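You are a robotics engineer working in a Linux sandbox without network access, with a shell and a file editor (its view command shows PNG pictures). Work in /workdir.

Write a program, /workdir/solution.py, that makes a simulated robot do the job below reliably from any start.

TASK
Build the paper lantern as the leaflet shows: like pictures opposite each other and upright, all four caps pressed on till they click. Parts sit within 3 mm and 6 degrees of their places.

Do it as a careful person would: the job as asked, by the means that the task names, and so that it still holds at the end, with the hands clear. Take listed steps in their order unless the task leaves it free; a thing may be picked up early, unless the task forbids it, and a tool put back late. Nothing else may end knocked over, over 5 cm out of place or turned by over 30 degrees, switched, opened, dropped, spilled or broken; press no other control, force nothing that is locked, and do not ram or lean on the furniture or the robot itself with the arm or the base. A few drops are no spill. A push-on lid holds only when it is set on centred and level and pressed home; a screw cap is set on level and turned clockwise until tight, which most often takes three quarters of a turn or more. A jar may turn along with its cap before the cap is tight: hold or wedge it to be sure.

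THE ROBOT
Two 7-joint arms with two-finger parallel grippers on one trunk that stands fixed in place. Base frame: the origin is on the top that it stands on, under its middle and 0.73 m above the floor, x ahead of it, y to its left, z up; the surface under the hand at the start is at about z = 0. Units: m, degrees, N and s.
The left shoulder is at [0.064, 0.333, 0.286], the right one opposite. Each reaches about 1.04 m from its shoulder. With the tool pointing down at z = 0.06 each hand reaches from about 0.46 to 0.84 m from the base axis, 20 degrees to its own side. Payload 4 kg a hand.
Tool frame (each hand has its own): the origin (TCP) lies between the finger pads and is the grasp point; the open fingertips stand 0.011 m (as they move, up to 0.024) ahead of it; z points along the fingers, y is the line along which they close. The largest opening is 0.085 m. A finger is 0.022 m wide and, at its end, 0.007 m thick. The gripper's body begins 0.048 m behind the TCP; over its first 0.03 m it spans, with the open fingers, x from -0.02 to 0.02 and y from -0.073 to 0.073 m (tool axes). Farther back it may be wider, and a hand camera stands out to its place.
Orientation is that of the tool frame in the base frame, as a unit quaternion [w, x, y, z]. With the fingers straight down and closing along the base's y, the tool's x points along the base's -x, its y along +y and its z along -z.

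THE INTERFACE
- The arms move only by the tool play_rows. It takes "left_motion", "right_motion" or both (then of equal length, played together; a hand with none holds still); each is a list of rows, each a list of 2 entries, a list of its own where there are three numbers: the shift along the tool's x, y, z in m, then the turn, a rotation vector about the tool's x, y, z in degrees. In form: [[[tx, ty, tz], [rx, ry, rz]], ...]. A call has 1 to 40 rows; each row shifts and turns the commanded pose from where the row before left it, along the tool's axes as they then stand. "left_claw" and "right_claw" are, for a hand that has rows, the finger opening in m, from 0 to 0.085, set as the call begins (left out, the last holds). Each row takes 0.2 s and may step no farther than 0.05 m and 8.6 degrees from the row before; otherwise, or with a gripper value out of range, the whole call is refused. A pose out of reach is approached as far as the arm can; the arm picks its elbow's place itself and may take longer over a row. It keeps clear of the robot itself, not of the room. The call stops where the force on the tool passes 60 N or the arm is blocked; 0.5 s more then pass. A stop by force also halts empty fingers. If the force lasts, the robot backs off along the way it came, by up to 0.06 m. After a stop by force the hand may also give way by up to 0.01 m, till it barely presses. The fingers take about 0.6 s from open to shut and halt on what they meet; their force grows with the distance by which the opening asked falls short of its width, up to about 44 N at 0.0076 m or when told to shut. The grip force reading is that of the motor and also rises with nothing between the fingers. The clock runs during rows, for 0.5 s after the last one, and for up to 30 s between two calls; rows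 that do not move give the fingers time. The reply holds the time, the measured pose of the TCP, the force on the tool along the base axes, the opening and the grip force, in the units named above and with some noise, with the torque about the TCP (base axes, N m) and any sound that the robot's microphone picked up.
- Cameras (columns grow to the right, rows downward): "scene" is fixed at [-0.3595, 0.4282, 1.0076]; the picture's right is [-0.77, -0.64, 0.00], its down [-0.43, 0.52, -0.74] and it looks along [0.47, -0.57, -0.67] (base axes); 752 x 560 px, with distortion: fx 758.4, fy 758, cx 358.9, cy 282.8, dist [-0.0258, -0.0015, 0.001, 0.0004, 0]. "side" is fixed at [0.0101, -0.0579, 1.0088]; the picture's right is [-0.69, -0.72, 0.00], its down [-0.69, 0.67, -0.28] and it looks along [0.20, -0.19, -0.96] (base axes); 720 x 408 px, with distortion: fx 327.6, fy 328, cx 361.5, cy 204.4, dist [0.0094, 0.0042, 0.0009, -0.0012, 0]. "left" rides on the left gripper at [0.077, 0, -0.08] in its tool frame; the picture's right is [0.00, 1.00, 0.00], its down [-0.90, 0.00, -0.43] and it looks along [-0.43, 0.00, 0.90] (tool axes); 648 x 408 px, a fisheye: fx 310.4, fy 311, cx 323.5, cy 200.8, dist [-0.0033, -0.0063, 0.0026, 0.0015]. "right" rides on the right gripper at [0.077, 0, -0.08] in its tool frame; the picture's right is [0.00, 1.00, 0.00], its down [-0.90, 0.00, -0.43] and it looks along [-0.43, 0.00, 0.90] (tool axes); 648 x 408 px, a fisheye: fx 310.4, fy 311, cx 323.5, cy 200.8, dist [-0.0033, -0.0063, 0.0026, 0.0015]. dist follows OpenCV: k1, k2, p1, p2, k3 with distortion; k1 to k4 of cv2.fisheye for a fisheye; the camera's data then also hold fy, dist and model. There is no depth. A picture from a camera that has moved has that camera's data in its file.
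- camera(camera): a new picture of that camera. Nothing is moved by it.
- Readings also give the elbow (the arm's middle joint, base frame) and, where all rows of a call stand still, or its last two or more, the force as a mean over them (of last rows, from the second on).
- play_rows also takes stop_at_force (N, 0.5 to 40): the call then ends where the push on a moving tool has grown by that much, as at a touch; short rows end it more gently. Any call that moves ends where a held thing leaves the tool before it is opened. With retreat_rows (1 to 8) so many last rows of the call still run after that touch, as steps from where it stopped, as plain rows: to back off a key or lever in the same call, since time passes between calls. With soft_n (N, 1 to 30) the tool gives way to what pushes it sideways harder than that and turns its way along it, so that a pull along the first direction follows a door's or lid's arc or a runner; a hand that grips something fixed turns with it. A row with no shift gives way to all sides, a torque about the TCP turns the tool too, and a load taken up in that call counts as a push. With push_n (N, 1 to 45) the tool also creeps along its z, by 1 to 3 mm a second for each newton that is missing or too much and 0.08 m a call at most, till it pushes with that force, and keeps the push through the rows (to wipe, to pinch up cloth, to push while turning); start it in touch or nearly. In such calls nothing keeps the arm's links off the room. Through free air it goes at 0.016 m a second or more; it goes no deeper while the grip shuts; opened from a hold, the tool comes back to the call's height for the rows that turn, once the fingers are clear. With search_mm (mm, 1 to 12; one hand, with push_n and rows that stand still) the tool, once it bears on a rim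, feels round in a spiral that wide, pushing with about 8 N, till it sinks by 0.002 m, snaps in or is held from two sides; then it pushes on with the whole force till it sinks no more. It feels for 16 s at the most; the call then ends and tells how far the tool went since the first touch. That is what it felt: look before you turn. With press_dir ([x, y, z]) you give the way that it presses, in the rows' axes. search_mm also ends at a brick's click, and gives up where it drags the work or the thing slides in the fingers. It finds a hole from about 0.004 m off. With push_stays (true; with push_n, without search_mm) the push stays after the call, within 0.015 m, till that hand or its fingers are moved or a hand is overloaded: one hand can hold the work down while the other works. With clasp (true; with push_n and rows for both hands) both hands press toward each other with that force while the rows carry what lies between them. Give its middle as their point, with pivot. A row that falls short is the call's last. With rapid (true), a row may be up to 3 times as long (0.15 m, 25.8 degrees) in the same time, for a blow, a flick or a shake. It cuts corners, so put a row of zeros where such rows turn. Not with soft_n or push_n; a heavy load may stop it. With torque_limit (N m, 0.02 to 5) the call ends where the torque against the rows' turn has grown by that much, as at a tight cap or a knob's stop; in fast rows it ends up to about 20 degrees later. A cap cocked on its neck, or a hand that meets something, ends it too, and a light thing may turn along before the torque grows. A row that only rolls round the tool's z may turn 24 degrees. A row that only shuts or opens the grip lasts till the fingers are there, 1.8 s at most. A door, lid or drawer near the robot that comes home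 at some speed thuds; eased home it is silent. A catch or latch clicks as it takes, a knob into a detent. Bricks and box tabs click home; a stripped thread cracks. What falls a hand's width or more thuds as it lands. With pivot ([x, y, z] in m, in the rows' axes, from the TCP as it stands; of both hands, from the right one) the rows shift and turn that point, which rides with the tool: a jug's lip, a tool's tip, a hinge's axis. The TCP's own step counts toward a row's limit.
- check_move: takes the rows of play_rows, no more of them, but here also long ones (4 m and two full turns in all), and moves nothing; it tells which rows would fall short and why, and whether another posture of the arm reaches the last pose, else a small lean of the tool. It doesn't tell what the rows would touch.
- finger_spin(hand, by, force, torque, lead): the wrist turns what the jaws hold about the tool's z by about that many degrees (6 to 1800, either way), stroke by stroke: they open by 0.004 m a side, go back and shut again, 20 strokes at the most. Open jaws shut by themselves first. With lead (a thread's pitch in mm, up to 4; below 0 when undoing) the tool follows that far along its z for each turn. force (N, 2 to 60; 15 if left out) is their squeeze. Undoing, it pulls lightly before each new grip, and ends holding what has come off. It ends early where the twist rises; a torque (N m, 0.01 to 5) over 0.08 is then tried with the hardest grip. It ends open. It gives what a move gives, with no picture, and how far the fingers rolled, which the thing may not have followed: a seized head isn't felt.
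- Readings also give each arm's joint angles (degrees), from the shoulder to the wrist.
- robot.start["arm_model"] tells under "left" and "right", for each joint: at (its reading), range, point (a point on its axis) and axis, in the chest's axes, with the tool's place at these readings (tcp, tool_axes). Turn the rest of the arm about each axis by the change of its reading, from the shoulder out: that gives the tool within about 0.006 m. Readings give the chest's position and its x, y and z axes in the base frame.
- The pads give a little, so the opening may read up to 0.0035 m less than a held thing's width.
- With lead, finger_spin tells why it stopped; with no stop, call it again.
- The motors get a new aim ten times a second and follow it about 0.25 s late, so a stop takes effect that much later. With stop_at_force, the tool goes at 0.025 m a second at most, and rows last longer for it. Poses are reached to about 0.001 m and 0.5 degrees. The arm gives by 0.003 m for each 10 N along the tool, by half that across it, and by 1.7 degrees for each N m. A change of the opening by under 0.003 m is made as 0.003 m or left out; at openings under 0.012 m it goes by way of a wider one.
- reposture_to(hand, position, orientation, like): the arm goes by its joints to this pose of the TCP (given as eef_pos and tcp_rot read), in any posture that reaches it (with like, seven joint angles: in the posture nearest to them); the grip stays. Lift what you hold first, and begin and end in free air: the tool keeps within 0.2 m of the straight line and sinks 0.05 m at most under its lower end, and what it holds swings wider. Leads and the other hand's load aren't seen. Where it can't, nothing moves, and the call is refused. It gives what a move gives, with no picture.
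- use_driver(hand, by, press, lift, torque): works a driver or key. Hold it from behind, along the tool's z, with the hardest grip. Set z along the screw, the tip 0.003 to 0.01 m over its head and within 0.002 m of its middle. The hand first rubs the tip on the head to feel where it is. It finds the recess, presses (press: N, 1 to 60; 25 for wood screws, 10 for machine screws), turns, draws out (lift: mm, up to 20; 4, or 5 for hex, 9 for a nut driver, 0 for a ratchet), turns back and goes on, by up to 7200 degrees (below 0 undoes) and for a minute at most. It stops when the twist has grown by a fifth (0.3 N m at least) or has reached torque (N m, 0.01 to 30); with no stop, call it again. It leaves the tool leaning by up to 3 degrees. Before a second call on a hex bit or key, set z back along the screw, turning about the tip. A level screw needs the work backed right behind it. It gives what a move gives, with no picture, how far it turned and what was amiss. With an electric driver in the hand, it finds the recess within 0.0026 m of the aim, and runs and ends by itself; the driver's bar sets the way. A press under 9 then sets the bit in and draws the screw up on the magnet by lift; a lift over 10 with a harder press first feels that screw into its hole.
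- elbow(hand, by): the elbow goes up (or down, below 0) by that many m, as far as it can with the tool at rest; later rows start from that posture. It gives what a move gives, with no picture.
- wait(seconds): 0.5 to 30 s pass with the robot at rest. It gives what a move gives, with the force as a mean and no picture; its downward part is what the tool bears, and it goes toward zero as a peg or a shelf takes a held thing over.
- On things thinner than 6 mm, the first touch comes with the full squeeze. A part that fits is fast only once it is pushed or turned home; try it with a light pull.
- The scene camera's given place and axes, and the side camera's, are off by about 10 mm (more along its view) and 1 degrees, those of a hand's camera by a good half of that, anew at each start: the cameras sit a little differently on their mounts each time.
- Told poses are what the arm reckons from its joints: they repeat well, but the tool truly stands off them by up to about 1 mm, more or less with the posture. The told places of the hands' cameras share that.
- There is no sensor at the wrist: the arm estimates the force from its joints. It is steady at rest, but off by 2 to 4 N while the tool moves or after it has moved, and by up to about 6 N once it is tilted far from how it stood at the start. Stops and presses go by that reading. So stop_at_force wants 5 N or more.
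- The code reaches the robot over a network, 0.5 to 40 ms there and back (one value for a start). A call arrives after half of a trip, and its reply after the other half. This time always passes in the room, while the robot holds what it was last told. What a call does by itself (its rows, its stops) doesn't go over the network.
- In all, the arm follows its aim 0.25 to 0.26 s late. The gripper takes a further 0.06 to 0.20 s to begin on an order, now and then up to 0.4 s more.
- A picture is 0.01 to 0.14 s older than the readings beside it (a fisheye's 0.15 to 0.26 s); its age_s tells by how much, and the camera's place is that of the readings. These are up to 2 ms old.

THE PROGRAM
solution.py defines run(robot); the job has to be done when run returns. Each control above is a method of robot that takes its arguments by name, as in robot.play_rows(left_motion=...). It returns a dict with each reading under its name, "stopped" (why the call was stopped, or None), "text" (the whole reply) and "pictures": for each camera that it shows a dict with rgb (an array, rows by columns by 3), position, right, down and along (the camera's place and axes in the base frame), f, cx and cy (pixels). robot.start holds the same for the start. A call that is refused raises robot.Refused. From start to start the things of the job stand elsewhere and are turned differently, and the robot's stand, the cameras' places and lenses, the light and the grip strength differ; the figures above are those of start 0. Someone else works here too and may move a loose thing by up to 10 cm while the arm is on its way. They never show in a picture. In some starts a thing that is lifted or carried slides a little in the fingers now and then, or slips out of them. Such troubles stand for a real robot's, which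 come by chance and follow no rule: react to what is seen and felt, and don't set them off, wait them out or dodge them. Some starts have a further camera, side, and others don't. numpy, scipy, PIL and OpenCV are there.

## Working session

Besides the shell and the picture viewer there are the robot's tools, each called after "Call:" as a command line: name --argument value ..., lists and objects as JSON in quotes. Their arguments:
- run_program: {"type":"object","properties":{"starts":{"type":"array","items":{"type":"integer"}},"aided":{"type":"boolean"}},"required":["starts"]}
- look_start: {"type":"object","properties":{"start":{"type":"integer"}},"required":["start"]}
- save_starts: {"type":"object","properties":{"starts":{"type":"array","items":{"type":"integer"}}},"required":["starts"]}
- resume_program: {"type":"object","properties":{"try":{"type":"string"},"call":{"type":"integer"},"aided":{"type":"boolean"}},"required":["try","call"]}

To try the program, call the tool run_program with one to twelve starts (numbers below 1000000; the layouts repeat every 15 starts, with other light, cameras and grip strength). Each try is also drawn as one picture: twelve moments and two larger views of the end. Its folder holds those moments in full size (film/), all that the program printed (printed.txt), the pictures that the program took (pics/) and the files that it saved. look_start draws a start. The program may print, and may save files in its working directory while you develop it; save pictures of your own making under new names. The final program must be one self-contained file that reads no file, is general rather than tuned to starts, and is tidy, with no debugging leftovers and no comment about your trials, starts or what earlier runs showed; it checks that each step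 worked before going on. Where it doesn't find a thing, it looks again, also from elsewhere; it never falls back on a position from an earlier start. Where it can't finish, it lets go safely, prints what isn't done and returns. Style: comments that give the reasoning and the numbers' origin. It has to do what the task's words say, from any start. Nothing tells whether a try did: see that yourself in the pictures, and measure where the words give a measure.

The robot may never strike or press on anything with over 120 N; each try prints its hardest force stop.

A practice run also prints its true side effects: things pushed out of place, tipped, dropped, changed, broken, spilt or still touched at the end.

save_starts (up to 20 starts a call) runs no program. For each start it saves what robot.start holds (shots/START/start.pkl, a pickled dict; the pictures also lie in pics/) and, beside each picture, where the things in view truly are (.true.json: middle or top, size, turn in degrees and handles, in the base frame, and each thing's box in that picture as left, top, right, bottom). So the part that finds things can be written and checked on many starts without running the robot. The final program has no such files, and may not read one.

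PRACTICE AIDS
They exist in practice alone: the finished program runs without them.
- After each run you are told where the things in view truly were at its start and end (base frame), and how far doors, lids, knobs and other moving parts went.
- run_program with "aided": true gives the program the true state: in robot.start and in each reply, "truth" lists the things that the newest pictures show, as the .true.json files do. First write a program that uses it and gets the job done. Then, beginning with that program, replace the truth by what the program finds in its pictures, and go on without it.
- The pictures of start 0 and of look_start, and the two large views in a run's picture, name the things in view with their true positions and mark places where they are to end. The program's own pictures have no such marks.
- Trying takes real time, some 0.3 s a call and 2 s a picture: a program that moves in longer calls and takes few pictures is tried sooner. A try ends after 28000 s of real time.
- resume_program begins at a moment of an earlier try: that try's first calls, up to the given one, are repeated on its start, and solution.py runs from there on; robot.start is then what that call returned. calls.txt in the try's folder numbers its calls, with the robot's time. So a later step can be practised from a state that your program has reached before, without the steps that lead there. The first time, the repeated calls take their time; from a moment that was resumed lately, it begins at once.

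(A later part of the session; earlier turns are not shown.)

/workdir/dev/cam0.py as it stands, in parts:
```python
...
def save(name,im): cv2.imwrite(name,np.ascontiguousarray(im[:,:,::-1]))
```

```bash
cd /workdir && cat src/60_cell.py
```

```text
# ------------------------------------------------------------------------------- knowing the table

def modelled(kind, pose=np.eye(4)):
    """A thing at a pose; a rack comes with its four parts."""
    thing = Thing(kind, pose)
    return [thing] + [Thing(part, seat.pose, seat) for part, seats in thing.seats.items() for seat in seats
                      if kind != 'base']


def border_of(table, leaflet):
    """The space beyond the table's edges, up to the height of a railing. A hand may overhang an edge by 0.05 m.

    The edge that the leaflet faces is open, as that is where its reader would stand.
    """
    reach, front = table.solids[0].half[:2] + 0.05, yaw_of(leaflet.pose) - 90 - yaw_of(table.pose)
    return Thing('border', table.pose, solids=[block((1, 3, 0.2), (reach[n % 2] + 0.5, 0, 0), 'table', turn('z', yaw))
                                               for n, yaw in enumerate(QUARTERS) if abs(wrap(yaw - front)) > 45])


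def stands_in(part, seat):
    """Whether a part sits right in a seat, judged at its middle."""
    middle = shift(*place_of(part.solids[0].frame) * (0, 0, 1))
    offs = np.array([step_between(home @ middle, part.pose @ middle) for home in seat.pose @ twins_of(part)])
    return (np.abs(np.c_[offs[:, :3], np.degrees(offs[:, 3:])]) < LEEWAYS.get(part.kind, LEEWAY)).all(1).any()


def groove_signs(views, post, things):
    """For the post's faces toward +x, +y, -x and -y: how much darker the middle is, and how well seen."""
    sums, weights = np.zeros(4), np.zeros(4)
    heights = np.linspace(0.06, SHOULDER - 0.006, 14)
    for view, (number, yaw) in itertools.product(views, enumerate(QUARTERS)):
        face = post.pose @ turn('z', yaw)
        toward = carry(inverse(face), [view.eye])[0]
        facing = toward[0] / np.hypot(*toward[:2])
        points = carry(face, [(0.01, y, z) for z in heights for y in (-0.0066, 0, 0.0066)])
        seen = view.sees(points, things).reshape(-1, 3).all(1)
        if facing > 0.4 and toward[0] > 0.035 and seen.sum() > 2:
            light = np.log(sample(view.image, view.pixels(points).reshape(-1, 3, 2)).mean(-1)[seen])
            weight = facing ** 2 * seen.sum() * toward[0] / length(toward - (0, 0, 0.1)) ** 2
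            sums[number] += weight * np.median(light[:, ::2].min(1) - light[:, 1])
            weights[number] += weight
    return sums / np.maximum(weights, 1e-9), weights


def picture_on(views, panel, things):
    """Which picture a panel shows, or None if too little is in sight; and how many points say that it is upright.

    A toadstool's red is a half disc over the panel's middle, a fir's green a triangle; both faces show the same.
    """
    x, z = np.meshgrid(np.linspace(-0.036, 0.036, 13), np.linspace(0.023, PANEL_HEIGHT - 0.023, 15))
    drawn = {'toadstool': (z > 0.063) & (np.hypot(x / 0.032, (z - 0.063) / 0.038) < 1),
             'fir': (z > 0.034) & (np.abs(x) < 0.36 * (0.106 - z))}
    shown = {name: np.zeros(x.shape) for name in drawn}
    for view in views:
        toward = unit(carry(inverse(panel.pose), [view.eye])[0] - (0, 0, 0.07))
        points = carry(panel.pose, np.c_[x.ravel(), np.full(x.size, 0.0025 * np.sign(toward[1])), z.ravel()])
        seen = view.sees(points, things).reshape(x.shape) * (abs(toward[1]) > 0.15)
        for name in drawn:
            shown[name] += seen * sample(view.colour(name), view.pixels(points).reshape(*x.shape, 2))
    best = max(shown, key=lambda name: shown[name].sum())
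    if shown[best].sum() < max(6, 0.8 * np.sum([*shown.values()])):
        return None, 0
    return best, shown[best][drawn[best]].sum() - shown[best][drawn[best][::-1]].sum()


class Cell:
    """The robot and what it knows of the table."""

    def __init__(self, robot):
        self.robot, self.readings = robot, robot.start
        self.hands = [Hand(self, side) for side in ('left', 'right')]
        self.things = []
        self.lost = []          # groups of things that are not where they were
        self.fences = {}        # round lost hosts, which are in the way still
        self.doubted = None     # a place that has to be looked at before going on
        self.table = None
        self.border = []        # round the table: what stands beyond it is not known
        self.spots = []         # places of the table that were seen bare
        self.clicks = 0         # how many have been heard

    def call(self, control, **arguments):
        try:
            self.readings = getattr(self.robot, control)(**arguments)
        except self.robot.Refused as refusal:
            raise OutOfReach(f'{control} was refused: {refusal}') from None
        self.clicks += any(line.startswith('heard') and ('snap' in line or 'click' in line)
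                           for line in self.readings['text'].splitlines())
        return self.readings

    def all(self, kind):
        return [thing for thing in self.things if thing.kind == kind]

    def the(self, kind):
        """The only thing of a kind, even while it is lost."""
        return next(thing for thing in itertools.chain(self.things, *self.lost) if thing.kind == kind)

    @property
    def base(self):
        return self.the('base')

    def family(self, host):
        """A thing and the parts that stand in it."""
        return [host] + [thing for thing in self.things if thing.host is host]

    def lose(self, thing):
        """Takes a thing, with what stands in it, out of the model until it is found again."""
        group, thing.seat, thing.strayed = self.family(thing), None, True
        self.things = [other for other in self.things if other not in group]
        self.lost.append(group)
        if thing.seats:         # it may have been moved by 0.1 m
            top = max(carry(member.pose, member.skin())[:, 2].max() for member in group)
            drum = lathe([(thing.radius + 0.1, 0), (thing.radius + 0.1, top)], (0, 0, 0), 'table')
            self.fences[thing] = Thing('fence', thing.pose, solids=[drum])

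    def seat_of(self, part):
        """The seat that a part stands in; where it stands askew, one that only tells how far to lift it."""
        for seat in (seat for host in self.things for seat in host.seats.get(part.kind, ())):
            x, y, z = part.place - place_of(seat.pose)
            if np.hypot(x, y) < 0.015 and stands_in(part, seat):
                return seat
            if np.hypot(x, y) < 0.008 and -0.005 < z < seat.entry and part.pose[2, 2] > 0.9:
                return Seat(seat.host, inverse(seat.host.pose) @ part.pose, seat.entry)
        return None

    def take_seat(self, part):
        """Notes what a part stands in. A seat in the lantern has so little play that it gives the pose."""
        part.seat = self.seat_of(part)
        if part.seat in self.base.seats.get(part.kind, ()):
            part.pose = min(part.seat.pose @ twins_of(part), key=lambda pose: apart(pose, part.pose)[1])

    def has_room(self, thing):
        """Whether a thing can be where it is thought to be: in a seat, or for the most part outside of all others."""
        inside = [solid.holds(carry(inverse(other.pose) @ thing.pose, thing.core()))
                  for other, solid in pieces_of(self.things) if other is not thing]
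        return not inside or np.any(inside, 0).mean() < 0.2 or self.seat_of(thing) is not None

    def stands_out(self, views, group):
        """Whether a find has room and an outline of its own; else it may be a piece of something of its colour."""
        things = [thing for thing in self.things if thing not in group] + group
        return self.has_room(group[0]) and sum(len(outline(view, group, things)[0]) for view in views) > 4 * FEW

    def spare_seats(self, part):
        """Where a part can be set down outside the lantern: in its rack, or on the table."""
        others, handling = [thing for thing in self.things if thing is not part], HANDLING[part.kind]
        for rack in self.all(part.kind + ' rack'):
            for seat in rack.seats[part.kind]:
                if all(length(thing.place - place_of(seat.pose)) > 0.01 for thing in self.things):
                    yield from (Seat(rack, seat.local @ turn('z', yaw), seat.entry)
                                for yaw in (QUARTERS if part.kind == 'post' else [0]))
        for rest in handling.rests:
            rest = max(rest @ turn('z', QUARTERS), key=lambda pose: pose[2, :3] @ part.pose[2, :3])
            rest = shift(z=rest[2, 3]) @ part.laid_flat(rest)
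            rest[:2, 3] -= carry(rest, part.core()).mean(0)[:2]
            skin, taken = carry(rest, part.skin(0.03)), []
            for spot in self.spots:
                if len(taken) < 8 and all(length(spot - other) > 0.1 for other in taken):
                    poses = [on_table(*spot, yaw) for yaw in (range(0, 360, 45) if rest[2, 2] < 0.5 else [0])]
                    poses = [pose for pose in poses if gaps_to(others, carry(pose, skin), 0, table=False).min() > 0.03]
                    taken += [spot] * bool(poses)
                    yield from (Seat(None, pose @ rest, 0.004) for pose in poses)

    def look_round(self, place, distance, bearings, slant=40):
        """Pictures of a place from several sides, by the free hand that has it best within reach."""
        hands = sorted(self.hands, key=lambda hand: abs(length((place - hand.arm.foot)[:2]) - 0.42)
                       + (hand.held is not None))
        views = (next(filter(None, (hand.view_of(place, distance, slant, bearing) for hand in hands)), None)
                 for bearing in bearings)
        return list(filter(None, views))

    # ------------------------------------------------------------------------------ first look

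    def sweep(self, radius, swings):
        """Overhead pictures round the foot of each arm; the long side of a picture lies outward."""
        views = []
        for hand in self.hands:
            for swing in swings:
                try:
                    hand.go(shift(*hand.arm.foot) @ turn('z', swing * hand.outward) @ shift(radius, 0, 0.43)
                            @ turn('z', 90) @ DOWN @ turn('y', 20), FULLY_OPEN if hand.held is None else None)
                except OutOfReach:
                    continue
                views.append(hand.steady_look())
        return [view for view in views if view.useful]

    def search(self, kind, count, views, rough=False):
        """Adds up to count things of a kind to the model: the likeliest whose outlines are there.

        In a rough search the cameras are too far off for outlines, so colour alone counts.
        """
        found, cell = [], 0.012 if kind == 'leaflet' or rough else 0.006 if kind in PERIODS else 0.004
        for pose, score in Map(views, self.things, (0.3, 0), 0.9, cell).candidates(modelled(kind), 2 * count + 1):
            group = modelled(kind, pose)
            if rough:
                found.append((score * filling(views, group, self.things + group)[0], group))
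            elif score > 0.5:
                agrees = best_fit(views, group, self.things + group, [(pose, FLAT, 10)])
                if kind == 'leaflet':       # it covers the same ground either way round
                    ways = [(way, FLAT, 10) for way in group[0].pose @ turn('z', (0, 180))]
                    agrees = best_fit(views, group, self.things + group, ways, bonus=0)
                if agrees > (0.25 if kind == 'leaflet' else 0.4) and self.stands_out(views, group):
                    found.append((score ** 2 * agrees, group))
        for _, group in sorted(found, key=lambda entry: -entry[0]):
            if count and all(length(group[0].place - thing.place) > 0.018 for thing in self.all(kind)):
                self.things += group
                count -= 1

    def large_things(self):
        return [Guess(self.family(thing)) for thing in self.things if thing.kind in PERIODS]

    def level_cameras(self, views):
        """A first calibration: the pictures of the large things have to agree with each other."""
        for kind in PERIODS:
            self.search(kind, 1, views, rough=True)
        for reach in (24, 12):
            fit(views, self.large_things(), self.things, reach, self.hands)
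        self.things = []

    def survey(self):
        """Finds everything. Large things come first: they calibrate the cameras for the small ones."""
        for hand in self.hands:
            hand.rise()
        for hand in sorted(self.hands, key=lambda hand: -hand.tool[1, 3] * hand.outward):
            hand.park()
        views = []
        for sweep in SWEEPS:
            views += self.sweep(*sweep)
            if self.hands[0].doubt > 0.005:
                self.things = []
                self.level_cameras(views)
            for kind in PERIODS:
                if not self.all(kind):
                    self.search(kind, 1, views)
            if self.all('base'):
                if self.hands[0].doubt > 0.005:
                    self.calibrate(views)
                for kind in KIT:
                    if len(self.all(kind)) < KIT[kind]:
                        self.search(kind, KIT[kind] - len(self.all(kind)), views)
            missing = [kind for kind, count in KIT.items() if len(self.all(kind)) < count]
            if not missing:
                self.table = Map(views, self.things, (0.3, 0), 1.1, 0.01).table()
                self.border = [border_of(self.table, self.the('leaflet'))]
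                self.spots = Map(views, [], (0.4, 0), 0.6, 0.02).bare_spots()
                return
        raise Stuck('not found: ' + ', '.join(missing))

    def calibrate(self, overview):
        """Finds how the cameras really sit on the hands.

        Rolling the wrist swings a mount's error round while the things stay put, which tells the
        two apart; two distances tell a shift of the camera from a tilt.
        """
        fit(overview, self.large_things(), self.things, 10, self.hands)
        flat = [Guess([thing]) for thing in self.all('base') + self.all('crown')]
        for hand in self.hands[::-1]:
            target = self.base.place + (0, 0, BASE_TOP)
            views = [hand.view_of(target, distance, roll=roll) for distance, roll in
                     ((0.27, 130), (0.13, 135), (0.13, 45), (0.13, -45), (0.13, -135), (0.27, -50))]
            overview += filter(None, views)
            for reach in (12, 5):
                fit([view for view in overview if view.hand is hand], flat, self.things, reach, [hand])
            hand.doubt = 0.003
        fit(overview, self.large_things(), self.things, 8)

    def inspect(self, kind):
        """Looks at a rack from its sides until all of its parts are known."""
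        rack, views = self.the(kind + ' rack'), []
        for side in (45, 225, 135, 315, 0, 180) if kind == 'post' else (90, 270, 60, 240, 120, 300):
            views += self.look_round(rack.place + (0, 0, 0.11), 0.14, [yaw_of(rack.pose) + side], 45)
            if not self.verify(views, rack):
                self.review(rack.place)
                views = []
            if len(views) > 1:
                fit(views, [Guess([rack])] + [Guess([part], PLAY[kind], part.pose) for part in self.all(kind)],
                    self.things)
                unread = [part for part in self.all(kind) if not self.read(views, part)]
                pictures = [part.picture for part in self.all(kind) if part not in unread]
                if kind == 'panel' and len(unread) == 1 and len(set(pictures)) == 2:
                    unread.pop().picture = min(pictures, key=pictures.count)        # there are two of each
                if not unread:
                    return
        raise Stuck(f'could not tell the {kind}s apart')

    def read(self, views, part):
        """Reads which way round a post stands, or what a panel shows and which way up. Tells whether that is sure."""
        if part.kind == 'post':
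            signs, weights = groove_signs(views, part, self.things)
            votes = np.clip(signs / GROOVE_DARK - 1, -1, 1) * weights / (weights + 5)
            scores = votes + np.roll(votes, -1)
            certain = np.diff(np.sort(scores))[-1] > 0.5
            part.pose = part.pose @ turn('z', 90 * scores.argmax() * certain)
            return certain
        if part.kind == 'panel':
            picture, upright = picture_on(views, part, self.things)
            part.picture = picture or part.picture
            if part.strayed and upright < 0:
                part.pose = part.pose @ shift(z=PANEL_HEIGHT) @ turn('y', 180)
            return abs(upright) > 6 if part.strayed else picture is not None
        return True

    # ----------------------------------------------------------------------------- second looks

    def verify(self, views, thing):
        """Corrects a thing by pictures, and tells whether it is still there; if not, it is lost.

        What the pictures show too little of is left as it is. A dark part on the dark crown or base
        has little outline to agree with.
        """
        group, before = self.family(thing), thing.pose
        if filling(views, group, self.things)[1] < SPECK:
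            return True
        if thing.host is None:
            there = best_fit(views, group, self.things, [(before, STEADY, 5), (before, FLAT, 12)]) > 0.4
        else:
            ways = self.ways_home(thing, before) if thing.host is self.base else [(before, PLAY[thing.kind], 4)]
            score = best_fit(views, group, self.things, ways + [(before, ASKEW, 10)], before, bonus=0.2)
            there = score > (0.5 if thing.tone == 'pale' else 0.3)
            if thing.kind == 'post' and not thing.built_in:
                self.read(views, thing)
            self.take_seat(thing)
        if not there:
            self.lose(thing)
        return there

    def review(self, place):
        """Looks again at the loose things round a place, and finds those that are lost.

        What has fallen is sought first, as it may cover things that are still in their places.
        What is built in counts as loose until panels hold the posts and hide the candle.
        """
        views = self.look_round(place * (1, 1, 0) + (0, 0, 0.05), 0.22, (180, 60, 300))
        walled = any(panel.built_in for panel in self.all('panel'))
        loose = [thing for thing in self.things if (thing.kind in HANDLING or thing.seats)
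                 and not (thing.built_in and walled) and all(thing is not hand.held for hand in self.hands)
                 and length((thing.place - place)[:2]) < 0.25]
        self.find_lost(views, [])
        for thing in sorted(loose, key=lambda thing: thing.host is not None):
            if thing in self.things:
                self.verify(views, thing)
        self.find_lost(views, SWEEPS)
        if self.lost:
            raise Stuck(f'a {self.lost[0][0].kind} is nowhere to be seen')
        self.doubted = None

    def find_lost(self, views, sweeps):
        for group in sorted(self.lost, key=lambda group: -group[0].radius):
            if self.find(group, views, sweeps):
                self.lost.remove(group)
                self.fences.pop(group[0], None)

    def find(self, group, views, sweeps):
        """Looks for a lost thing, round its last place and then in sweeps all over; tells whether it was found.

        Only when a clear find cannot be had will a poorer one do.
        """
        thing, last = group[0], group[0].pose
        for sweep, least in zip((None, *sweeps), (0.6, 0.6, 0.52, 0.45)):
            views = views + self.sweep(*sweep) if sweep else views
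            masked = [other for other in self.things
                      if other.tone == thing.tone or other.kind == 'leaflet' or thing.seats]
            area = Map(views, masked, *(((0.3, 0), 0.9, 0.006) if sweep else (place_of(last), 0.3, 0.004)), self.table)
            if thing.seats:
                move_group(group, on_table(0, 0, yaw_of(last) - PERIODS[thing.kind] / 2))
                poses = [pose @ thing.pose for pose, _ in area.candidates(group, 3)]
            else:
                poses = [pose for pose, _, _ in self.ways_home(thing, last)]
                poses += area.landings(thing, self.things, 0.06 if sweep else 0.22)
                if thing.kind == 'cap' and not sweep:
                    poses.append(self.on_crown(views, thing))
            self.things += group
            found = False
            try:
                tried = [(self.try_at(views, group, pose), thing.pose) for pose in poses]
                for score, pose in sorted(tried, key=lambda pair: -pair[0]):
                    move_group(group, pose)
                    if found := score > 0.25 and self.has_room(thing) and self.confirm(group, least):
                        return True
            finally:
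                if not found:
                    self.things = [other for other in self.things if other not in group]
                    move_group(group, last)
        return False

    def ways_home(self, part, pose):
        """Ways to fit a part had it dropped from a pose straight into a free seat."""
        return [(min(seat.pose @ turn('z', QUARTERS), key=lambda home: apart(home, pose)[1]),
                 SNUG if host is self.base else PLAY[part.kind], 4)
                for host in self.things for seat in host.seats.get(part.kind, ())
                if length((seat.pose - pose)[:2, 3]) < 0.015
                and all(other.seat is not seat for other in self.things if other is not part)]

    def on_crown(self, views, cap):
        """The likeliest pose of a cap had it fallen onto the crown, where its colour does not give it away."""
        poses = self.the('crown').pose @ on_bars(*np.arange(-0.06, 0.06, 0.01)) @ shift(z=CROWN_THICK / 2)
        ways = [(pose, FLAT, 6) for pose in poses
                if all(length(place_of(pose) - other.place) > 0.025 for other in self.all('cap'))]
        best_fit(views, [cap], self.things + [cap], ways, bonus=0)
        return cap.pose

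    def try_at(self, views, group, pose):
        """Fits a thing near a pose, in each attitude that it could be mistaken in, and gives its agreement.

        It lies flat on the table or, a cap, on the crown. Any other pose has to agree better: a little
        if a known thing props it or it rocks on its dome, much if not.
        """
        thing, others, results = group[0], [other for other in self.things if other not in group], []
        middle = shift(*place_of(thing.solids[0].frame))
        about = shift(*place_of(pose @ middle)) if thing.kind == 'cap' else pose @ middle
        if thing.kind in ('crown', 'panel') and pose[2, 2] < 0:     # either way up, these have the same outline
            about = about @ turn('y', 180)
        ground = (CROWN_SEAT + CROWN_THICK) * (thing.kind == 'cap' and pose[2, 3] > CROWN_SEAT)
        for start in about @ np.array(ATTITUDES.get(thing.kind, [np.eye(4)])) @ inverse(middle):
            flat = shift(z=ground) @ thing.laid_flat(start)
            results.append((best_fit(views, group, self.things, [(flat, FLAT, 12)]), thing.pose))
            if not thing.seats and results[-1][0] < 0.8:
                score = best_fit(views, group, self.things, [(start, FREE, 12)])
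                propped = gaps_to(others, carry(thing.pose, thing.skin(0.008)), 0, table=False).min() < 0.004
                rocks = thing.kind == 'cap' and thing.pose[2, 2] < -0.25 and thing.lowest < ground + 0.002
                if thing.lowest > -0.002:
                    results.append((score - (0.05 if propped or rocks else 0.2), thing.pose))
        score, pose = max(results, key=lambda result: result[0])
        if ways := self.ways_home(thing, pose):
            seated = best_fit(views, group, self.things, ways, pose)
            if seated > score - 0.15:       # a seat draws in what falls close to it
                return seated
        move_group(group, pose)
        return score

    def confirm(self, group, least):
        """Takes close pictures of a thing that seems to be found, and tells whether it is that thing."""
        thing = group[0]
        across = np.degrees(np.arctan2(thing.pose[1, 2], thing.pose[0, 2])) + 90
        distance = 0.28 if thing.seats else 0.11 if thing.kind == 'cap' else 0.15
        views = self.look_round(thing.middle, distance, across + np.array(QUARTERS))
        if self.try_at(views, group, thing.pose) < least or not self.stands_out(views, group):
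            return False
        for bearing in (45, 225, 135, 315):
            if not self.read(views, thing):
                views += self.look_round(thing.middle, 0.12, [across + bearing], 55)
        self.take_seat(thing)
        return True


END_FOR_END = [np.eye(4), turn('x', 180)]
ATTITUDES = {'post': END_FOR_END, 'candle': END_FOR_END,        # a cap is nearly a ball to the cameras
             'cap': END_FOR_END + [turn('z', yaw + tilt) @ turn('x', tilt)
                                   for tilt, step in ((90, 45), (118, 45), (150, 90)) for yaw in range(0, 360, step)]}
KIT = {'leaflet': 1, 'panel rack': 1, 'post rack': 1, 'base': 1, 'crown': 1, 'candle': 1, 'cap': 4}
SWEEPS = [(0.36, (-62, -20, 25, 70)), (0.5, (-40, 0, 45, 90)), (0.27, (-70, -35, 5, 50, 110))]     # radius, swings
SNUG = (0.0007, 0.0007, 0.0003, 0.5, 0.5, 0.7)      # the play of a part in the lantern
ASKEW = (0.002, 0.002, 0.006, 3, 3, 3)      # a part that did not go home
# How far a part may seem to be off in its seat. A cap stands 2 mm proud until it is pressed. A panel's
# foot lies in shade, which blurs its height and its lean; between two posts it can only be in their grooves.
LEEWAY = (0.003, 0.003, 0.003, 5, 5, 5)
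LEEWAYS = {'cap': (0.003, 0.003, 0.006, 5, 5, 5), 'panel': (0.004, 0.004, 0.008, 10, 5, 5)}
GROOVE_DARK = 0.4       # about half of what a groove is darker than the wood beside it, as a logarithm
PLAY = {'post': (0.001, 0.001, 0, 0.7, 0.7, 2), 'panel': (0.002, 0.001, 0, 2, 0, 0.7)}      # in their racks
```

```bash
cd /workdir && python - <<'E'
from PIL import Image
d='runs/077_start3003/pics/'
ns=['727_left.png','742_left.png','746_left.png','785_left.png','809_left.png','817_left.png']
m=Image.new('RGB',(648*2,408*3))
for i,n in enumerate(ns): m.paste(Image.open(d+n),(648*(i%2),408*(i//2)))
m.save('/tmp/m.png')
E
cat dev/trace.py | head -120
```

```text
# ===== development tracing =====
import pickle as _pk, time as _tm, sys as _sys
np.set_printoptions(precision=3, suppress=True, linewidth=220)
_LOG = {'shots': [], 'truth': None, 't0': _tm.time(), 'log': open('log.txt', 'w')}
def _wrap(cls, name, after):
    f = getattr(cls, name)
    def g(*a, **k):
        r = f(*a, **k); after(r, *a, **k); return r
    setattr(cls, name, g)
class _Spy:
    def __init__(s, r): s.r = r; s.start = r.start; s.Refused = r.Refused; s.n = 0; s.last = r.start
    def __getattr__(s, name):
        def f(**k):
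            s.n += 1
            try: r = getattr(s.r, name)(**k)
            except s.r.Refused as e: print('  REFUSED', name, e); raise
            if r.get('truth'): _LOG['truth'] = r['truth']
            if name == 'camera':
                d = dict(r['pictures'][k['camera']]); cell = _LOG.get('cell')
                d.update(cam=k['camera'], truth=r.get('truth'), n=s.n, state={a: b for a, b in s.last.items() if a not in ('pictures', 'truth', 'text')},
                         tag='/'.join(_sys._getframe(i).f_code.co_name for i in (3, 4)),
                         things=[(t.kind, t.pose.copy(), t.picture, cell.things.index(t.host) if t.host in cell.things else None) for t in cell.things], mounts=[h.mount.copy() for h in cell.hands],
                         held=[None if h.held is None else cell.things.index(h.held) for h in cell.hands])
                d.pop('rgb'); d['file'] = 'pics/%03d_%s.png' % (s.n, k['camera']); _LOG['shots'].append(d)
            elif name == 'check_move':
                if 'every row is in reach' not in r['text']: print('  [%d] CHECK' % s.n, r['text'][:420].replace('\n', ' | '), 'joints', s.last[list(k)[0].split('_')[0] + '_joint angles'])
            else:
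                s.last = r
                h = k.get('hand') or list(k)[0].split('_')[0]
                if h in ('left', 'right'):
                    rows = k.get(h + '_motion') or []; tot = np.sum([x[0] for x in rows], 0) * 1e3 if rows else ''
                    T = next(x for x in _LOG['cell'].hands if x.side == h); _LOG['cell'].readings = r
                    print(s.n, '%.1f' % r['time_s'], h[0], '<'.join(_sys._getframe(i).f_code.co_name for i in range(3, 8) if _sys._getframe(i).f_code.co_name[0] != '<' and _sys._getframe(i).f_code.co_name != 'play'), len(rows), np.round(tot, 1) if rows else '', k.get(h + '_claw', ''), '->', r[h + '_eef_pos'], 'lean %.1f yaw %.1f' % (lean_of(T.tool), yaw_of(T.tool)),
                          'F', r[h + '_contact_force'], 'op', r[h + '_opening'], r[h + '_grasp_force'], 'q', np.round(r[h + '_joint angles']).astype(int).tolist(), r['stopped'] or '', file=_LOG['log'])
                ex = [l[:110] for l in r['text'].split('\n') if not l.startswith(('left_', 'right_', 'chest', 'time_s', 'stopped', 'head pan')) and 'joints allow a turn' not in l]
                if r['stopped'] or ex:
                    h = k.get('hand') or list(k)[0].split('_')[0]
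                    print('  [%d] t=%.1f %s' % (s.n, r['time_s'], name), (r['stopped'] or '')[:60], ex, r[h + '_eef_pos'], 'F', r[h + '_contact_force'], r[h + '_opening'], r[h + '_grasp_force'])
            return r
        return f
_wrap(Cell, '__init__', lambda r, s, robot: _LOG.update(cell=s))
_NAMES = {'base': 'base', 'candle': 'candle', 'post': 'grooved', 'panel': ' panel', 'crown': 'crown', 'cap': 'cap', 'leaflet': 'leaflet', 'panel rack': 'panel rack'}
def _vs(t):
    L = [x for x in _LOG['truth'] or [] if _NAMES.get(t.kind, '?') in x['name']]
    if not L: return ''
    x = min(L, key=lambda x: length(np.array(x['centre']) - t.middle))
    per = {'base': 90, 'crown': 90, 'post': 360, 'leaflet': 360, 'cap': 1, 'candle': 1}.get(t.kind, 180)
    return 'err %s %.1f t%s %s' % (((t.middle - x['centre']) * 1e3).round(1), wrap(yaw_of(t.pose) - x['yaw'], per), x['tilt'], x['name'].split()[0] if t.kind == 'panel' else '')
_best_fit = best_fit
def best_fit(views, group, things, ways, *a, **k):
    old = group[0].middle, group[0].pose
    r = _best_fit(views, group, things, ways, *a, **k)
    who = _sys._getframe(1).f_code.co_name
    if who in ('verify', 'try_at'):
        f = _sys._getframe(2)
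        while f.f_code.co_name[0] == '<': f = f.f_back
        who = f.f_code.co_name
    print('    [%d] %s %s(%d) %.2f by %s %.1f %s' % (_LOG['spy'].n, who, group[0].kind, len(group), r, ((group[0].middle - old[0]) * 1e3).round(1), apart(old[1], group[0].pose)[1], _vs(group[0])))
    return r
_choose = Builder.choose
def _chosen(*a, **k):
    t = _tm.process_time(); m = _choose(*a, **k)
    if m: print('MOVE [%d] t=%.0f %s %s %s to %s cost %.0f lean %.0f/%.0f cpu %.1f' % (_LOG['spy'].n, _LOG['spy'].last['time_s'], m.hand.side, m.thing.kind, m.thing.place, m.seat.host.kind if m.seat.host else place_of(m.goal), m.cost, lean_of(m.thing.pose @ m.grip), lean_of(m.goal @ m.grip), _tm.process_time() - t))
    return m
Builder.choose = _chosen
def _after_cal(r, s, views):
    for h in s.hands: m = step_between(np.eye(4), h.mount); print('  mount', h.side, m[:3] * 1e3, np.degrees(m[3:]))
_wrap(Cell, 'calibrate', _after_cal)
_run = run
def run(robot):
    _LOG['spy'] = _Spy(robot)
    try: _run(_LOG['spy'])
    finally:
        _LOG['log'].close(); _pk.dump(dict(shots=_LOG['shots'], truth=_LOG['truth']), open('shots.pkl', 'wb'))
        for x in _LOG['spy'].r.camera(camera='scene').get('truth') or []:
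            print('END', x['name'], x['centre'], x['yaw'], x['tilt'])
        print('real time %.0f s, cpu %.0f s' % (_tm.time() - _LOG['t0'], _tm.process_time())); print(' ' * 3000)
```

View /tmp/m.png

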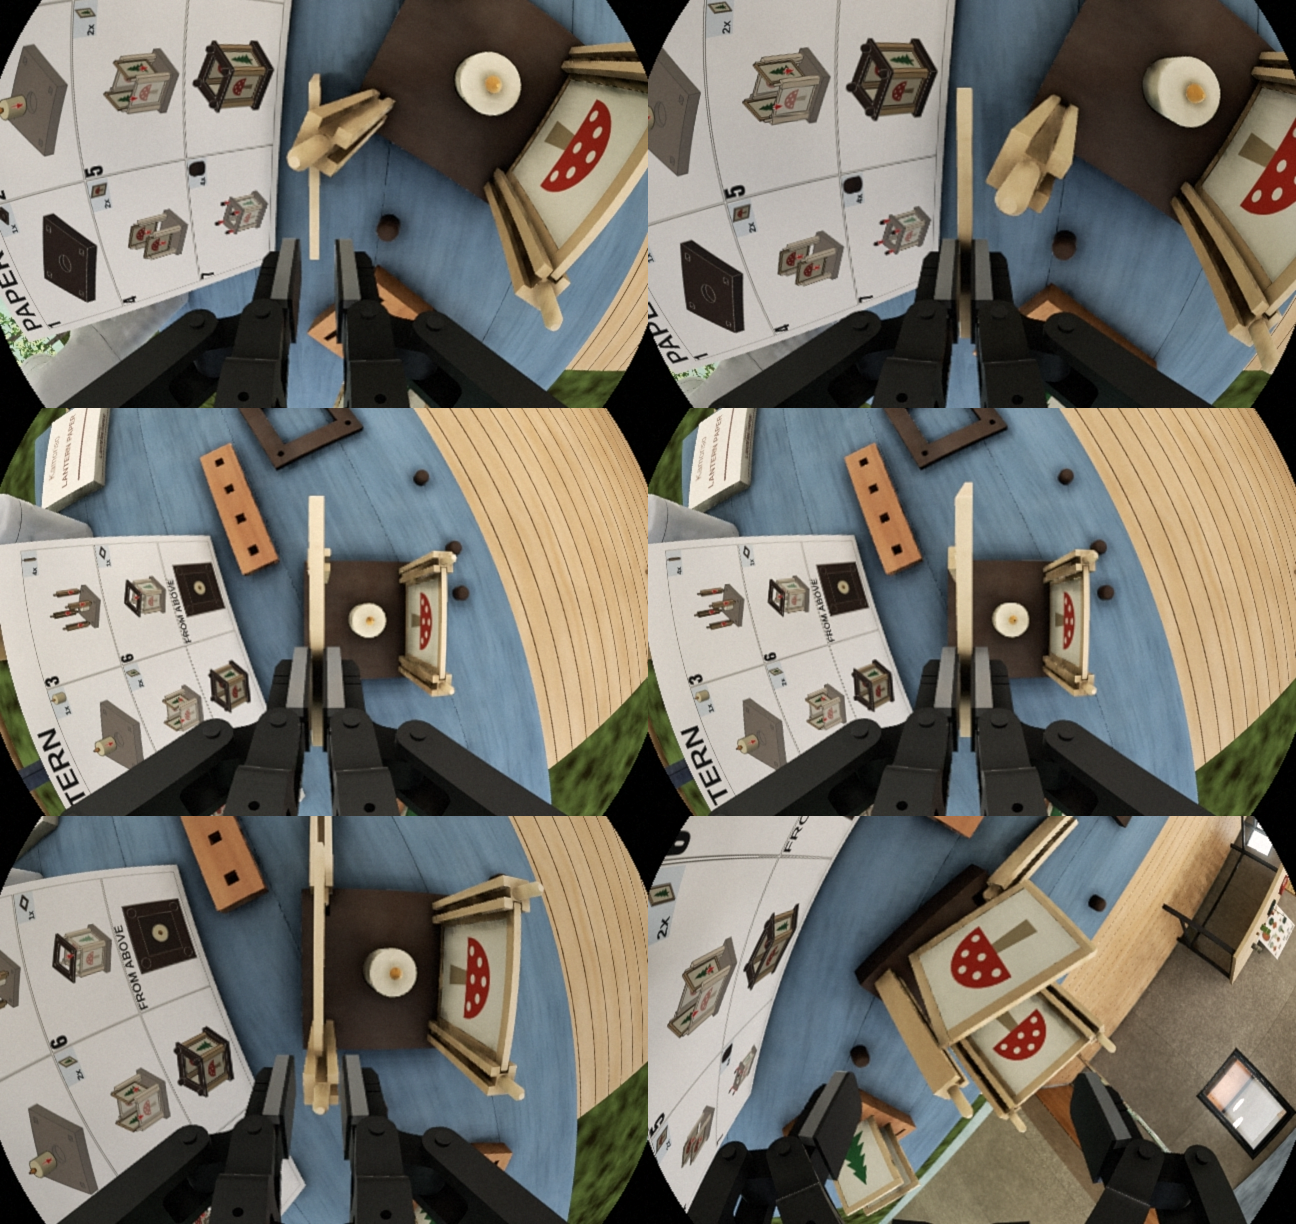

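```bash
cd /workdir && awk '$1>=165 && $1<=250' runs/077_start3003/log.txt | cut -c1-175 | sed 's/ q \[.*//' | head -90
```

```text
165 870.3 l command<travel<go 14 [-154.2  473.2  148. ] 0.013999999999999999 -> [0.5864, 0.4045, 0.3272] lean 10.8 yaw 83.4 F [-1.7, 0.4, -0.1] op 0.0139 0.1
166 874.1 l command<travel<go 13 [-443.9 -113.4  234.2] 0.013999999999999999 -> [0.4037, -0.0593, 0.1907] lean 19.8 yaw 91.7 F [-2.1, -0.2, 0.8] op 0.0139 0.1
167 874.8 l command<steady_look<fetch 1 [0. 0. 0.]  -> [0.4035, -0.0593, 0.1905] lean 19.8 yaw 91.7 F [-2.2, -0.2, 0.8] op 0.0139 0.0
171 876.3 l command<straight<settle 2 [-0.8 -3.1 15.8]  -> [0.3955, -0.0598, 0.1767] lean 19.6 yaw 90.9 F [-1.3, 1.2, 1.0] op 0.0139 0.1
172 877.0 l command<straight<settle 1 [-0.4 -0.2  0.1]  -> [0.3946, -0.0607, 0.1768] lean 19.6 yaw 90.9 F [-0.9, 1.3, 0.7] op 0.0139 0.0
173 877.7 l command<straight<settle 1 [ 0.5  0.7 -0.1]  -> [0.3954, -0.0598, 0.1767] lean 19.6 yaw 90.9 F [-1.0, 1.0, 0.2] op 0.0139 0.1
174 878.4 l command<straight<settle 1 [-0.4 -0.1  0. ]  -> [0.396, -0.0604, 0.1769] lean 19.6 yaw 90.9 F [-1.2, 1.3, -0.2] op 0.0139 0.0
175 881.5 l command<feel<fetch 13 [ 0.2 -0.6 60.4]  -> [0.375, -0.0608, 0.1206] lean 19.6 yaw 90.9 F [0.1, -0.1, 2.0] op 0.0139 0.1
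176 882.2 l command<straight<settle 1 [0.9 0.2 0.3]  -> [0.3752, -0.0594, 0.1209] lean 19.9 yaw 91.3 F [-2.2, 0.8, 1.4] op 0.0139 0.0
177 882.9 l command<straight<settle 1 [-0.5  0.1  0.7]  -> [0.3752, -0.0594, 0.1195] lean 19.8 yaw 90.8 F [-2.0, 0.3, 0.6] op 0.0139 0.2
178 883.6 l command<straight<settle 1 [-0.4 -0.3 -0.6]  -> [0.375, -0.061, 0.1207] lean 19.6 yaw 91.2 F [-0.9, 1.1, 0.9] op 0.0139 0.0
179 884.4 l command<straight<settle 1 [1.1 0.3 0.4]  -> [0.3752, -0.0594, 0.1196] lean 19.8 yaw 90.8 F [-0.5, 0.2, 0.8] op 0.0139 0.0
180 886.1 l command<grasp<fetch 4 [0. 0. 0.] 0.0 -> [0.3751, -0.0593, 0.1198] lean 19.5 yaw 90.8 F [-1.1, 0.1, 1.0] op 0.0051 29.5
181 887.4 l command<straight<fetch 4 [  0.3 -16.  -45.3]  -> [0.3752, -0.0592, 0.1675] lean 19.7 yaw 90.8 F [-1.1, 0.2, -0.7] op 0.0051 30.1
182 888.1 l command<steady_look<look_at_held 1 [0. 0. 0.]  -> [0.3753, -0.0593, 0.1677] lean 19.7 yaw 90.8 F [-1.0, 0.2, -0.5] op 0.0051 30.1
185 891.4 l command<travel<go 11 [ 112.8  -12.2 -133.3]  -> [0.406, 0.0192, 0.3225] lean 25.9 yaw 66.6 F [-0.8, 1.0, 0.5] op 0.0051 30.3
186 892.1 l command<steady_look<look_at_held 1 [0. 0. 0.]  -> [0.406, 0.0194, 0.3224] lean 25.9 yaw 66.5 F [-0.8, 0.9, 0.6] op 0.0051 30.0
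188 893.0 l command<straight<settle 1 [-1.1 -0.5 -0.2]  -> [0.4055, 0.0184, 0.3223] lean 26.0 yaw 66.3 F [-0.5, -0.2, 0.5] op 0.0051 29.4
189 893.8 l command<straight<settle 1 [-0.  -0.5  0.2]  -> [0.4049, 0.0194, 0.3223] lean 25.6 yaw 66.2 F [0.4, -0.5, 0.7] op 0.0051 29.9
190 894.5 l command<straight<settle 1 [-0.6  0.5 -0. ]  -> [0.4048, 0.0183, 0.3209] lean 25.8 yaw 66.5 F [0.6, 0.0, 1.1] op 0.0051 29.5
191 895.2 l command<straight<settle 1 [ 0.9  0.1 -0.9]  -> [0.4049, 0.0183, 0.3222] lean 25.9 yaw 66.3 F [1.4, 0.1, 1.5] op 0.0051 29.8
192 896.9 l command<feel<put_in 6 [-11.4   0.1  24.6]  -> [0.4048, 0.0186, 0.2974] lean 26.0 yaw 66.2 F [-0.4, -0.5, 5.6] op 0.0051 29.9
193 897.6 l command<straight<settle 1 [-0.8  0.3  2.2]  -> [0.4051, 0.0187, 0.2946] lean 25.8 yaw 66.5 F [0.0, -0.5, 5.7] op 0.0051 29.5
194 898.3 l command<straight<settle 1 [ 0.2  0.  -0.4]  -> [0.4051, 0.0187, 0.2945] lean 25.8 yaw 66.5 F [0.0, -0.5, 5.5] op 0.0051 30.5
195 899.0 l command<straight<settle 1 [ 0.2  0.  -0.5]  -> [0.4051, 0.0186, 0.295] lean 25.5 yaw 65.9 F [-0.4, -0.7, 3.6] op 0.0051 29.6
196 899.7 l command<straight<settle 1 [ 0.1 -0.  -0. ]  -> [0.4056, 0.0192, 0.2945] lean 25.5 yaw 66.4 F [-0.5, -0.6, 3.1] op 0.0051 29.8
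197 900.8 l command<creep<put_in 3 [-0.7 -0.   1.3]  -> [0.4054, 0.0193, 0.2923] lean 25.5 yaw 66.4 F [-0.2, 0.6, 1.8] op 0.0051 29.5
198 901.9 l command<creep<put_in 3 [-0.7 -0.   1.3]  -> [0.4053, 0.0193, 0.2913] lean 25.5 yaw 66.4 F [-0.3, 0.0, 1.7] op 0.0051 29.6
199 903.0 l command<creep<put_in 3 [-0.7 -0.   1.3]  -> [0.4054, 0.0192, 0.2899] lean 25.5 yaw 66.4 F [-0.7, 0.5, 1.5] op 0.0051 29.8
200 904.1 l command<creep<put_in 3 [-0.7 -0.   1.3]  -> [0.4054, 0.0191, 0.2886] lean 25.5 yaw 66.4 F [-0.4, 0.5, 2.0] op 0.0051 29.8
201 905.2 l command<creep<put_in 3 [-0.7 -0.   1.3]  -> [0.4053, 0.0193, 0.2872] lean 25.5 yaw 66.4 F [-0.8, 0.3, 2.4] op 0.0051 29.9
202 906.3 l command<creep<put_in 3 [-0.7 -0.   1.3]  -> [0.4053, 0.0188, 0.2862] lean 25.5 yaw 66.4 F [-0.7, 0.0, 4.0] op 0.0051 30.0
203 907.4 l command<creep<put_in 3 [-0.7 -0.   1.3]  -> [0.4052, 0.0187, 0.2857] lean 25.8 yaw 66.4 F [-0.7, -0.2, 5.8] op 0.0051 29.7
204 908.5 l command<straight<put_in 3 [ 16.5  -0.1 -34.2]  -> [0.4058, 0.0188, 0.3222] lean 25.5 yaw 66.4 F [-0.4, 0.1, -0.5] op 0.0051 29.7
205 909.2 l command<straight<settle 1 [ 0.3  6.4 -1.5]  -> [0.412, 0.0161, 0.3238] lean 25.5 yaw 66.4 F [-0.7, 1.1, 0.5] op 0.0051 29.6
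206 910.0 l command<straight<settle 1 [-0.4 -0.3 -0.1]  -> [0.4111, 0.0153, 0.3233] lean 26.1 yaw 66.3 F [-0.1, 0.7, 1.0] op 0.0051 29.1
207 910.7 l command<straight<settle 1 [ 0.8  0.2 -0.1]  -> [0.4116, 0.0161, 0.3244] lean 25.4 yaw 65.9 F [-0.4, 0.6, 0.4] op 0.0051 30.1
208 911.4 l command<straight<settle 1 [-0.5  0.   0.5]  -> [0.4117, 0.0162, 0.3231] lean 25.8 yaw 66.5 F [-1.3, 0.5, 0.5] op 0.0051 29.9
209 913.1 l command<feel<put_in 6 [-11.8  -0.1  23.6]  -> [0.4111, 0.0159, 0.2968] lean 26.1 yaw 66.2 F [0.2, 0.5, 2.5] op 0.0051 30.7
210 913.8 l command<straight<settle 1 [0.1 0.4 0.2]  -> [0.4111, 0.0161, 0.2967] lean 25.4 yaw 66.4 F [-1.0, 0.1, 1.6] op 0.0051 30.0
211 914.5 l command<straight<settle 1 [-0.   0.5 -0. ]  -> [0.4118, 0.0151, 0.2964] lean 25.8 yaw 66.5 F [-0.5, -0.1, 0.6] op 0.0051 29.8
212 915.2 l command<straight<settle 1 [ 0.7 -0.6 -0. ]  -> [0.411, 0.0158, 0.2973] lean 26.1 yaw 66.3 F [0.0, -0.1, 0.8] op 0.0051 29.9
213 915.9 l command<straight<settle 1 [-0.   0.5  0.7]  -> [0.4118, 0.0167, 0.2966] lean 25.4 yaw 65.9 F [-0.6, 1.1, 0.7] op 0.0051 30.0
214 917.0 l command<creep<put_in 3 [-0.7  0.   1.3]  -> [0.4124, 0.0159, 0.2947] lean 25.4 yaw 65.9 F [-0.2, 1.0, 1.1] op 0.0051 30.0
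215 918.1 l command<creep<put_in 3 [-0.7  0.   1.3]  -> [0.4124, 0.0161, 0.2938] lean 25.4 yaw 65.9 F [0.2, 0.9, 1.3] op 0.0051 30.0
216 919.2 l command<creep<put_in 3 [-0.7  0.   1.3]  -> [0.4125, 0.016, 0.292] lean 25.4 yaw 65.9 F [0.8, 0.5, 1.4] op 0.0051 30.2
217 920.3 l command<creep<put_in 3 [-0.7  0.   1.3]  -> [0.4123, 0.0161, 0.2911] lean 25.4 yaw 65.9 F [0.2, 0.7, 1.7] op 0.0051 29.6
218 921.4 l command<creep<put_in 3 [-0.7  0.   1.3]  -> [0.4123, 0.0161, 0.2894] lean 25.4 yaw 65.9 F [0.1, 0.9, 1.3] op 0.0051 29.6
219 922.5 l command<creep<put_in 3 [-0.7  0.   1.3]  -> [0.412, 0.0155, 0.2873] lean 25.9 yaw 66.5 F [1.4, 0.7, 2.1] op 0.0051 30.2
220 923.6 l command<creep<put_in 3 [-0.7  0.   1.3]  -> [0.412, 0.0155, 0.2864] lean 25.9 yaw 66.5 F [0.8, 0.4, 1.8] op 0.0051 29.4
221 924.8 l command<creep<put_in 3 [-0.7  0.   1.3]  -> [0.4119, 0.0151, 0.2853] lean 26.0 yaw 66.5 F [0.9, 0.3, 3.2] op 0.0051 30.0
222 925.9 l command<creep<put_in 3 [-0.7  0.   1.3]  -> [0.4118, 0.0149, 0.2846] lean 26.2 yaw 66.5 F [1.2, -0.1, 5.3] op 0.0051 29.4
223 927.0 l command<straight<put_in 3 [ 16.8   0.2 -34.1]  -> [0.4125, 0.0156, 0.3215] lean 25.8 yaw 66.5 F [0.2, 0.9, 0.5] op 0.0051 30.4
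224 927.7 l command<steady_look<look_at_held 1 [0. 0. 0.]  -> [0.4126, 0.0157, 0.3212] lean 25.9 yaw 66.5 F [0.0, 0.8, 0.6] op 0.0051 30.2
226 929.6 l command<straight<settle 2 [ 2.5 -7.9 -1.5]  -> [0.4052, 0.0197, 0.3237] lean 13.2 yaw 66.2 F [0.6, 0.7, 0.5] op 0.0051 29.9
227 930.3 l command<straight<settle 1 [1.  0.5 0.3]  -> [0.4063, 0.0207, 0.3235] lean 13.2 yaw 66.2 F [-0.3, 0.7, 0.8] op 0.0051 29.4
228 932.0 l command<feel<put_in 6 [-6.4 -0.1 26.1]  -> [0.4064, 0.0198, 0.2975] lean 13.8 yaw 65.9 F [-0.9, 0.8, 5.3] op 0.0051 29.9
229 932.7 l command<straight<settle 1 [ 0.2 -0.6  1. ]  -> [0.406, 0.021, 0.2966] lean 13.2 yaw 66.2 F [-0.3, 0.0, 4.9] op 0.0051 29.6
230 933.5 l command<straight<settle 1 [-0.4  0.3 -0.1]  -> [0.4061, 0.0203, 0.2959] lean 12.9 yaw 66.4 F [-0.7, -0.6, 5.2] op 0.0051 29.9
231 934.1 l command<straight<settle 1 [ 0.3 -0.1 -0.6]  -> [0.406, 0.0201, 0.2959] lean 13.0 yaw 66.4 F [-0.4, -0.5, 3.1] op 0.0051 30.0
232 934.9 l command<straight<settle 1 [ 0.5 -0.1 -0.6]  -> [0.4061, 0.0202, 0.2961] lean 13.0 yaw 66.4 F [-0.4, -0.5, 2.7] op 0.0051 29.3
233 936.0 l command<creep<put_in 3 [-0.3 -0.   1.4]  -> [0.4058, 0.0206, 0.2954] lean 13.3 yaw 66.0 F [-0.1, -1.0, 2.7] op 0.0051 29.4
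234 937.1 l command<creep<put_in 3 [-0.3 -0.   1.4]  -> [0.4059, 0.0206, 0.2946] lean 13.6 yaw 66.0 F [0.4, -0.6, 4.9] op 0.0051 30.5
235 938.2 l command<creep<put_in 3 [-0.3 -0.   1.4]  -> [0.406, 0.0208, 0.2937] lean 13.6 yaw 66.0 F [0.2, -0.5, 4.9] op 0.0051 29.1
236 939.3 l command<creep<put_in 3 [-0.3 -0.   1.4]  -> [0.4062, 0.021, 0.2921] lean 13.6 yaw 66.0 F [-1.4, -0.3, 4.4] op 0.0051 30.1
237 940.4 l command<creep<put_in 3 [-0.3 -0.   1.4]  -> [0.4061, 0.0211, 0.2907] lean 13.6 yaw 66.0 F [-1.1, 0.3, 4.7] op 0.0051 29.3
238 941.5 l command<creep<put_in 3 [-0.3 -0.   1.4]  -> [0.4061, 0.0216, 0.2892] lean 13.6 yaw 66.0 F [-0.9, 0.4, 4.8] op 0.0051 29.7
239 942.6 l command<creep<put_in 3 [-0.3 -0.   1.4]  -> [0.4057, 0.0216, 0.2878] lean 13.6 yaw 66.0 F [-0.2, 0.5, 4.6] op 0.0051 30.0
240 943.7 l command<creep<put_in 3 [-0.3 -0.   1.4]  -> [0.4059, 0.0216, 0.2861] lean 13.6 yaw 66.0 F [0.4, 0.2, 5.2] op 0.0051 29.4
241 944.8 l command<creep<put_in 3 [-0.3 -0.   1.4]  -> [0.4057, 0.0215, 0.2849] lean 13.6 yaw 66.0 F [-0.1, 0.1, 5.5] op 0.0051 29.4
242 945.9 l command<creep<put_in 3 [-0.3 -0.   1.4]  -> [0.4059, 0.021, 0.2833] lean 13.6 yaw 66.0 F [0.1, -0.1, 4.2] op 0.0051 29.9
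243 947.0 l command<creep<put_in 3 [-0.3 -0.   1.4]  -> [0.4061, 0.0209, 0.2822] lean 13.6 yaw 66.0 F [-0.2, -0.6, 4.2] op 0.0051 29.2
244 948.1 l command<creep<put_in 3 [-0.3 -0.   1.4]  -> [0.4059, 0.0211, 0.2806] lean 13.6 yaw 66.0 F [0.1, -0.2, 3.4] op 0.0051 29.2
245 954.1 l command<feel<put_in 27 [-31.    0.6 127.9]  -> [0.4046, 0.0211, 0.1491] lean 13.5 yaw 66.3 F [-0.5, -0.3, 3.9] op 0.0051 30.0
246 955.2 l command<set_fingers<deliver 2 [0. 0. 0.] 0.019 -> [0.4045, 0.0212, 0.1479] lean 13.5 yaw 66.3 F [0.0, -0.4, 2.2] op 0.0187 0.2
247 956.5 l command<straight<deliver 4 [ -0.  -0. -75.]  -> [0.3982, 0.0046, 0.222] lean 13.4 yaw 66.3 F [0.7, -0.2, -0.7] op 0.0187 0.0
248 957.2 l command<steady_look<check_part 1 [0. 0. 0.]  -> [0.3983, 0.0046, 0.2211] lean 13.5 yaw 66.3 F [0.6, -0.1, -0.8] op 0.0187 0.0
```

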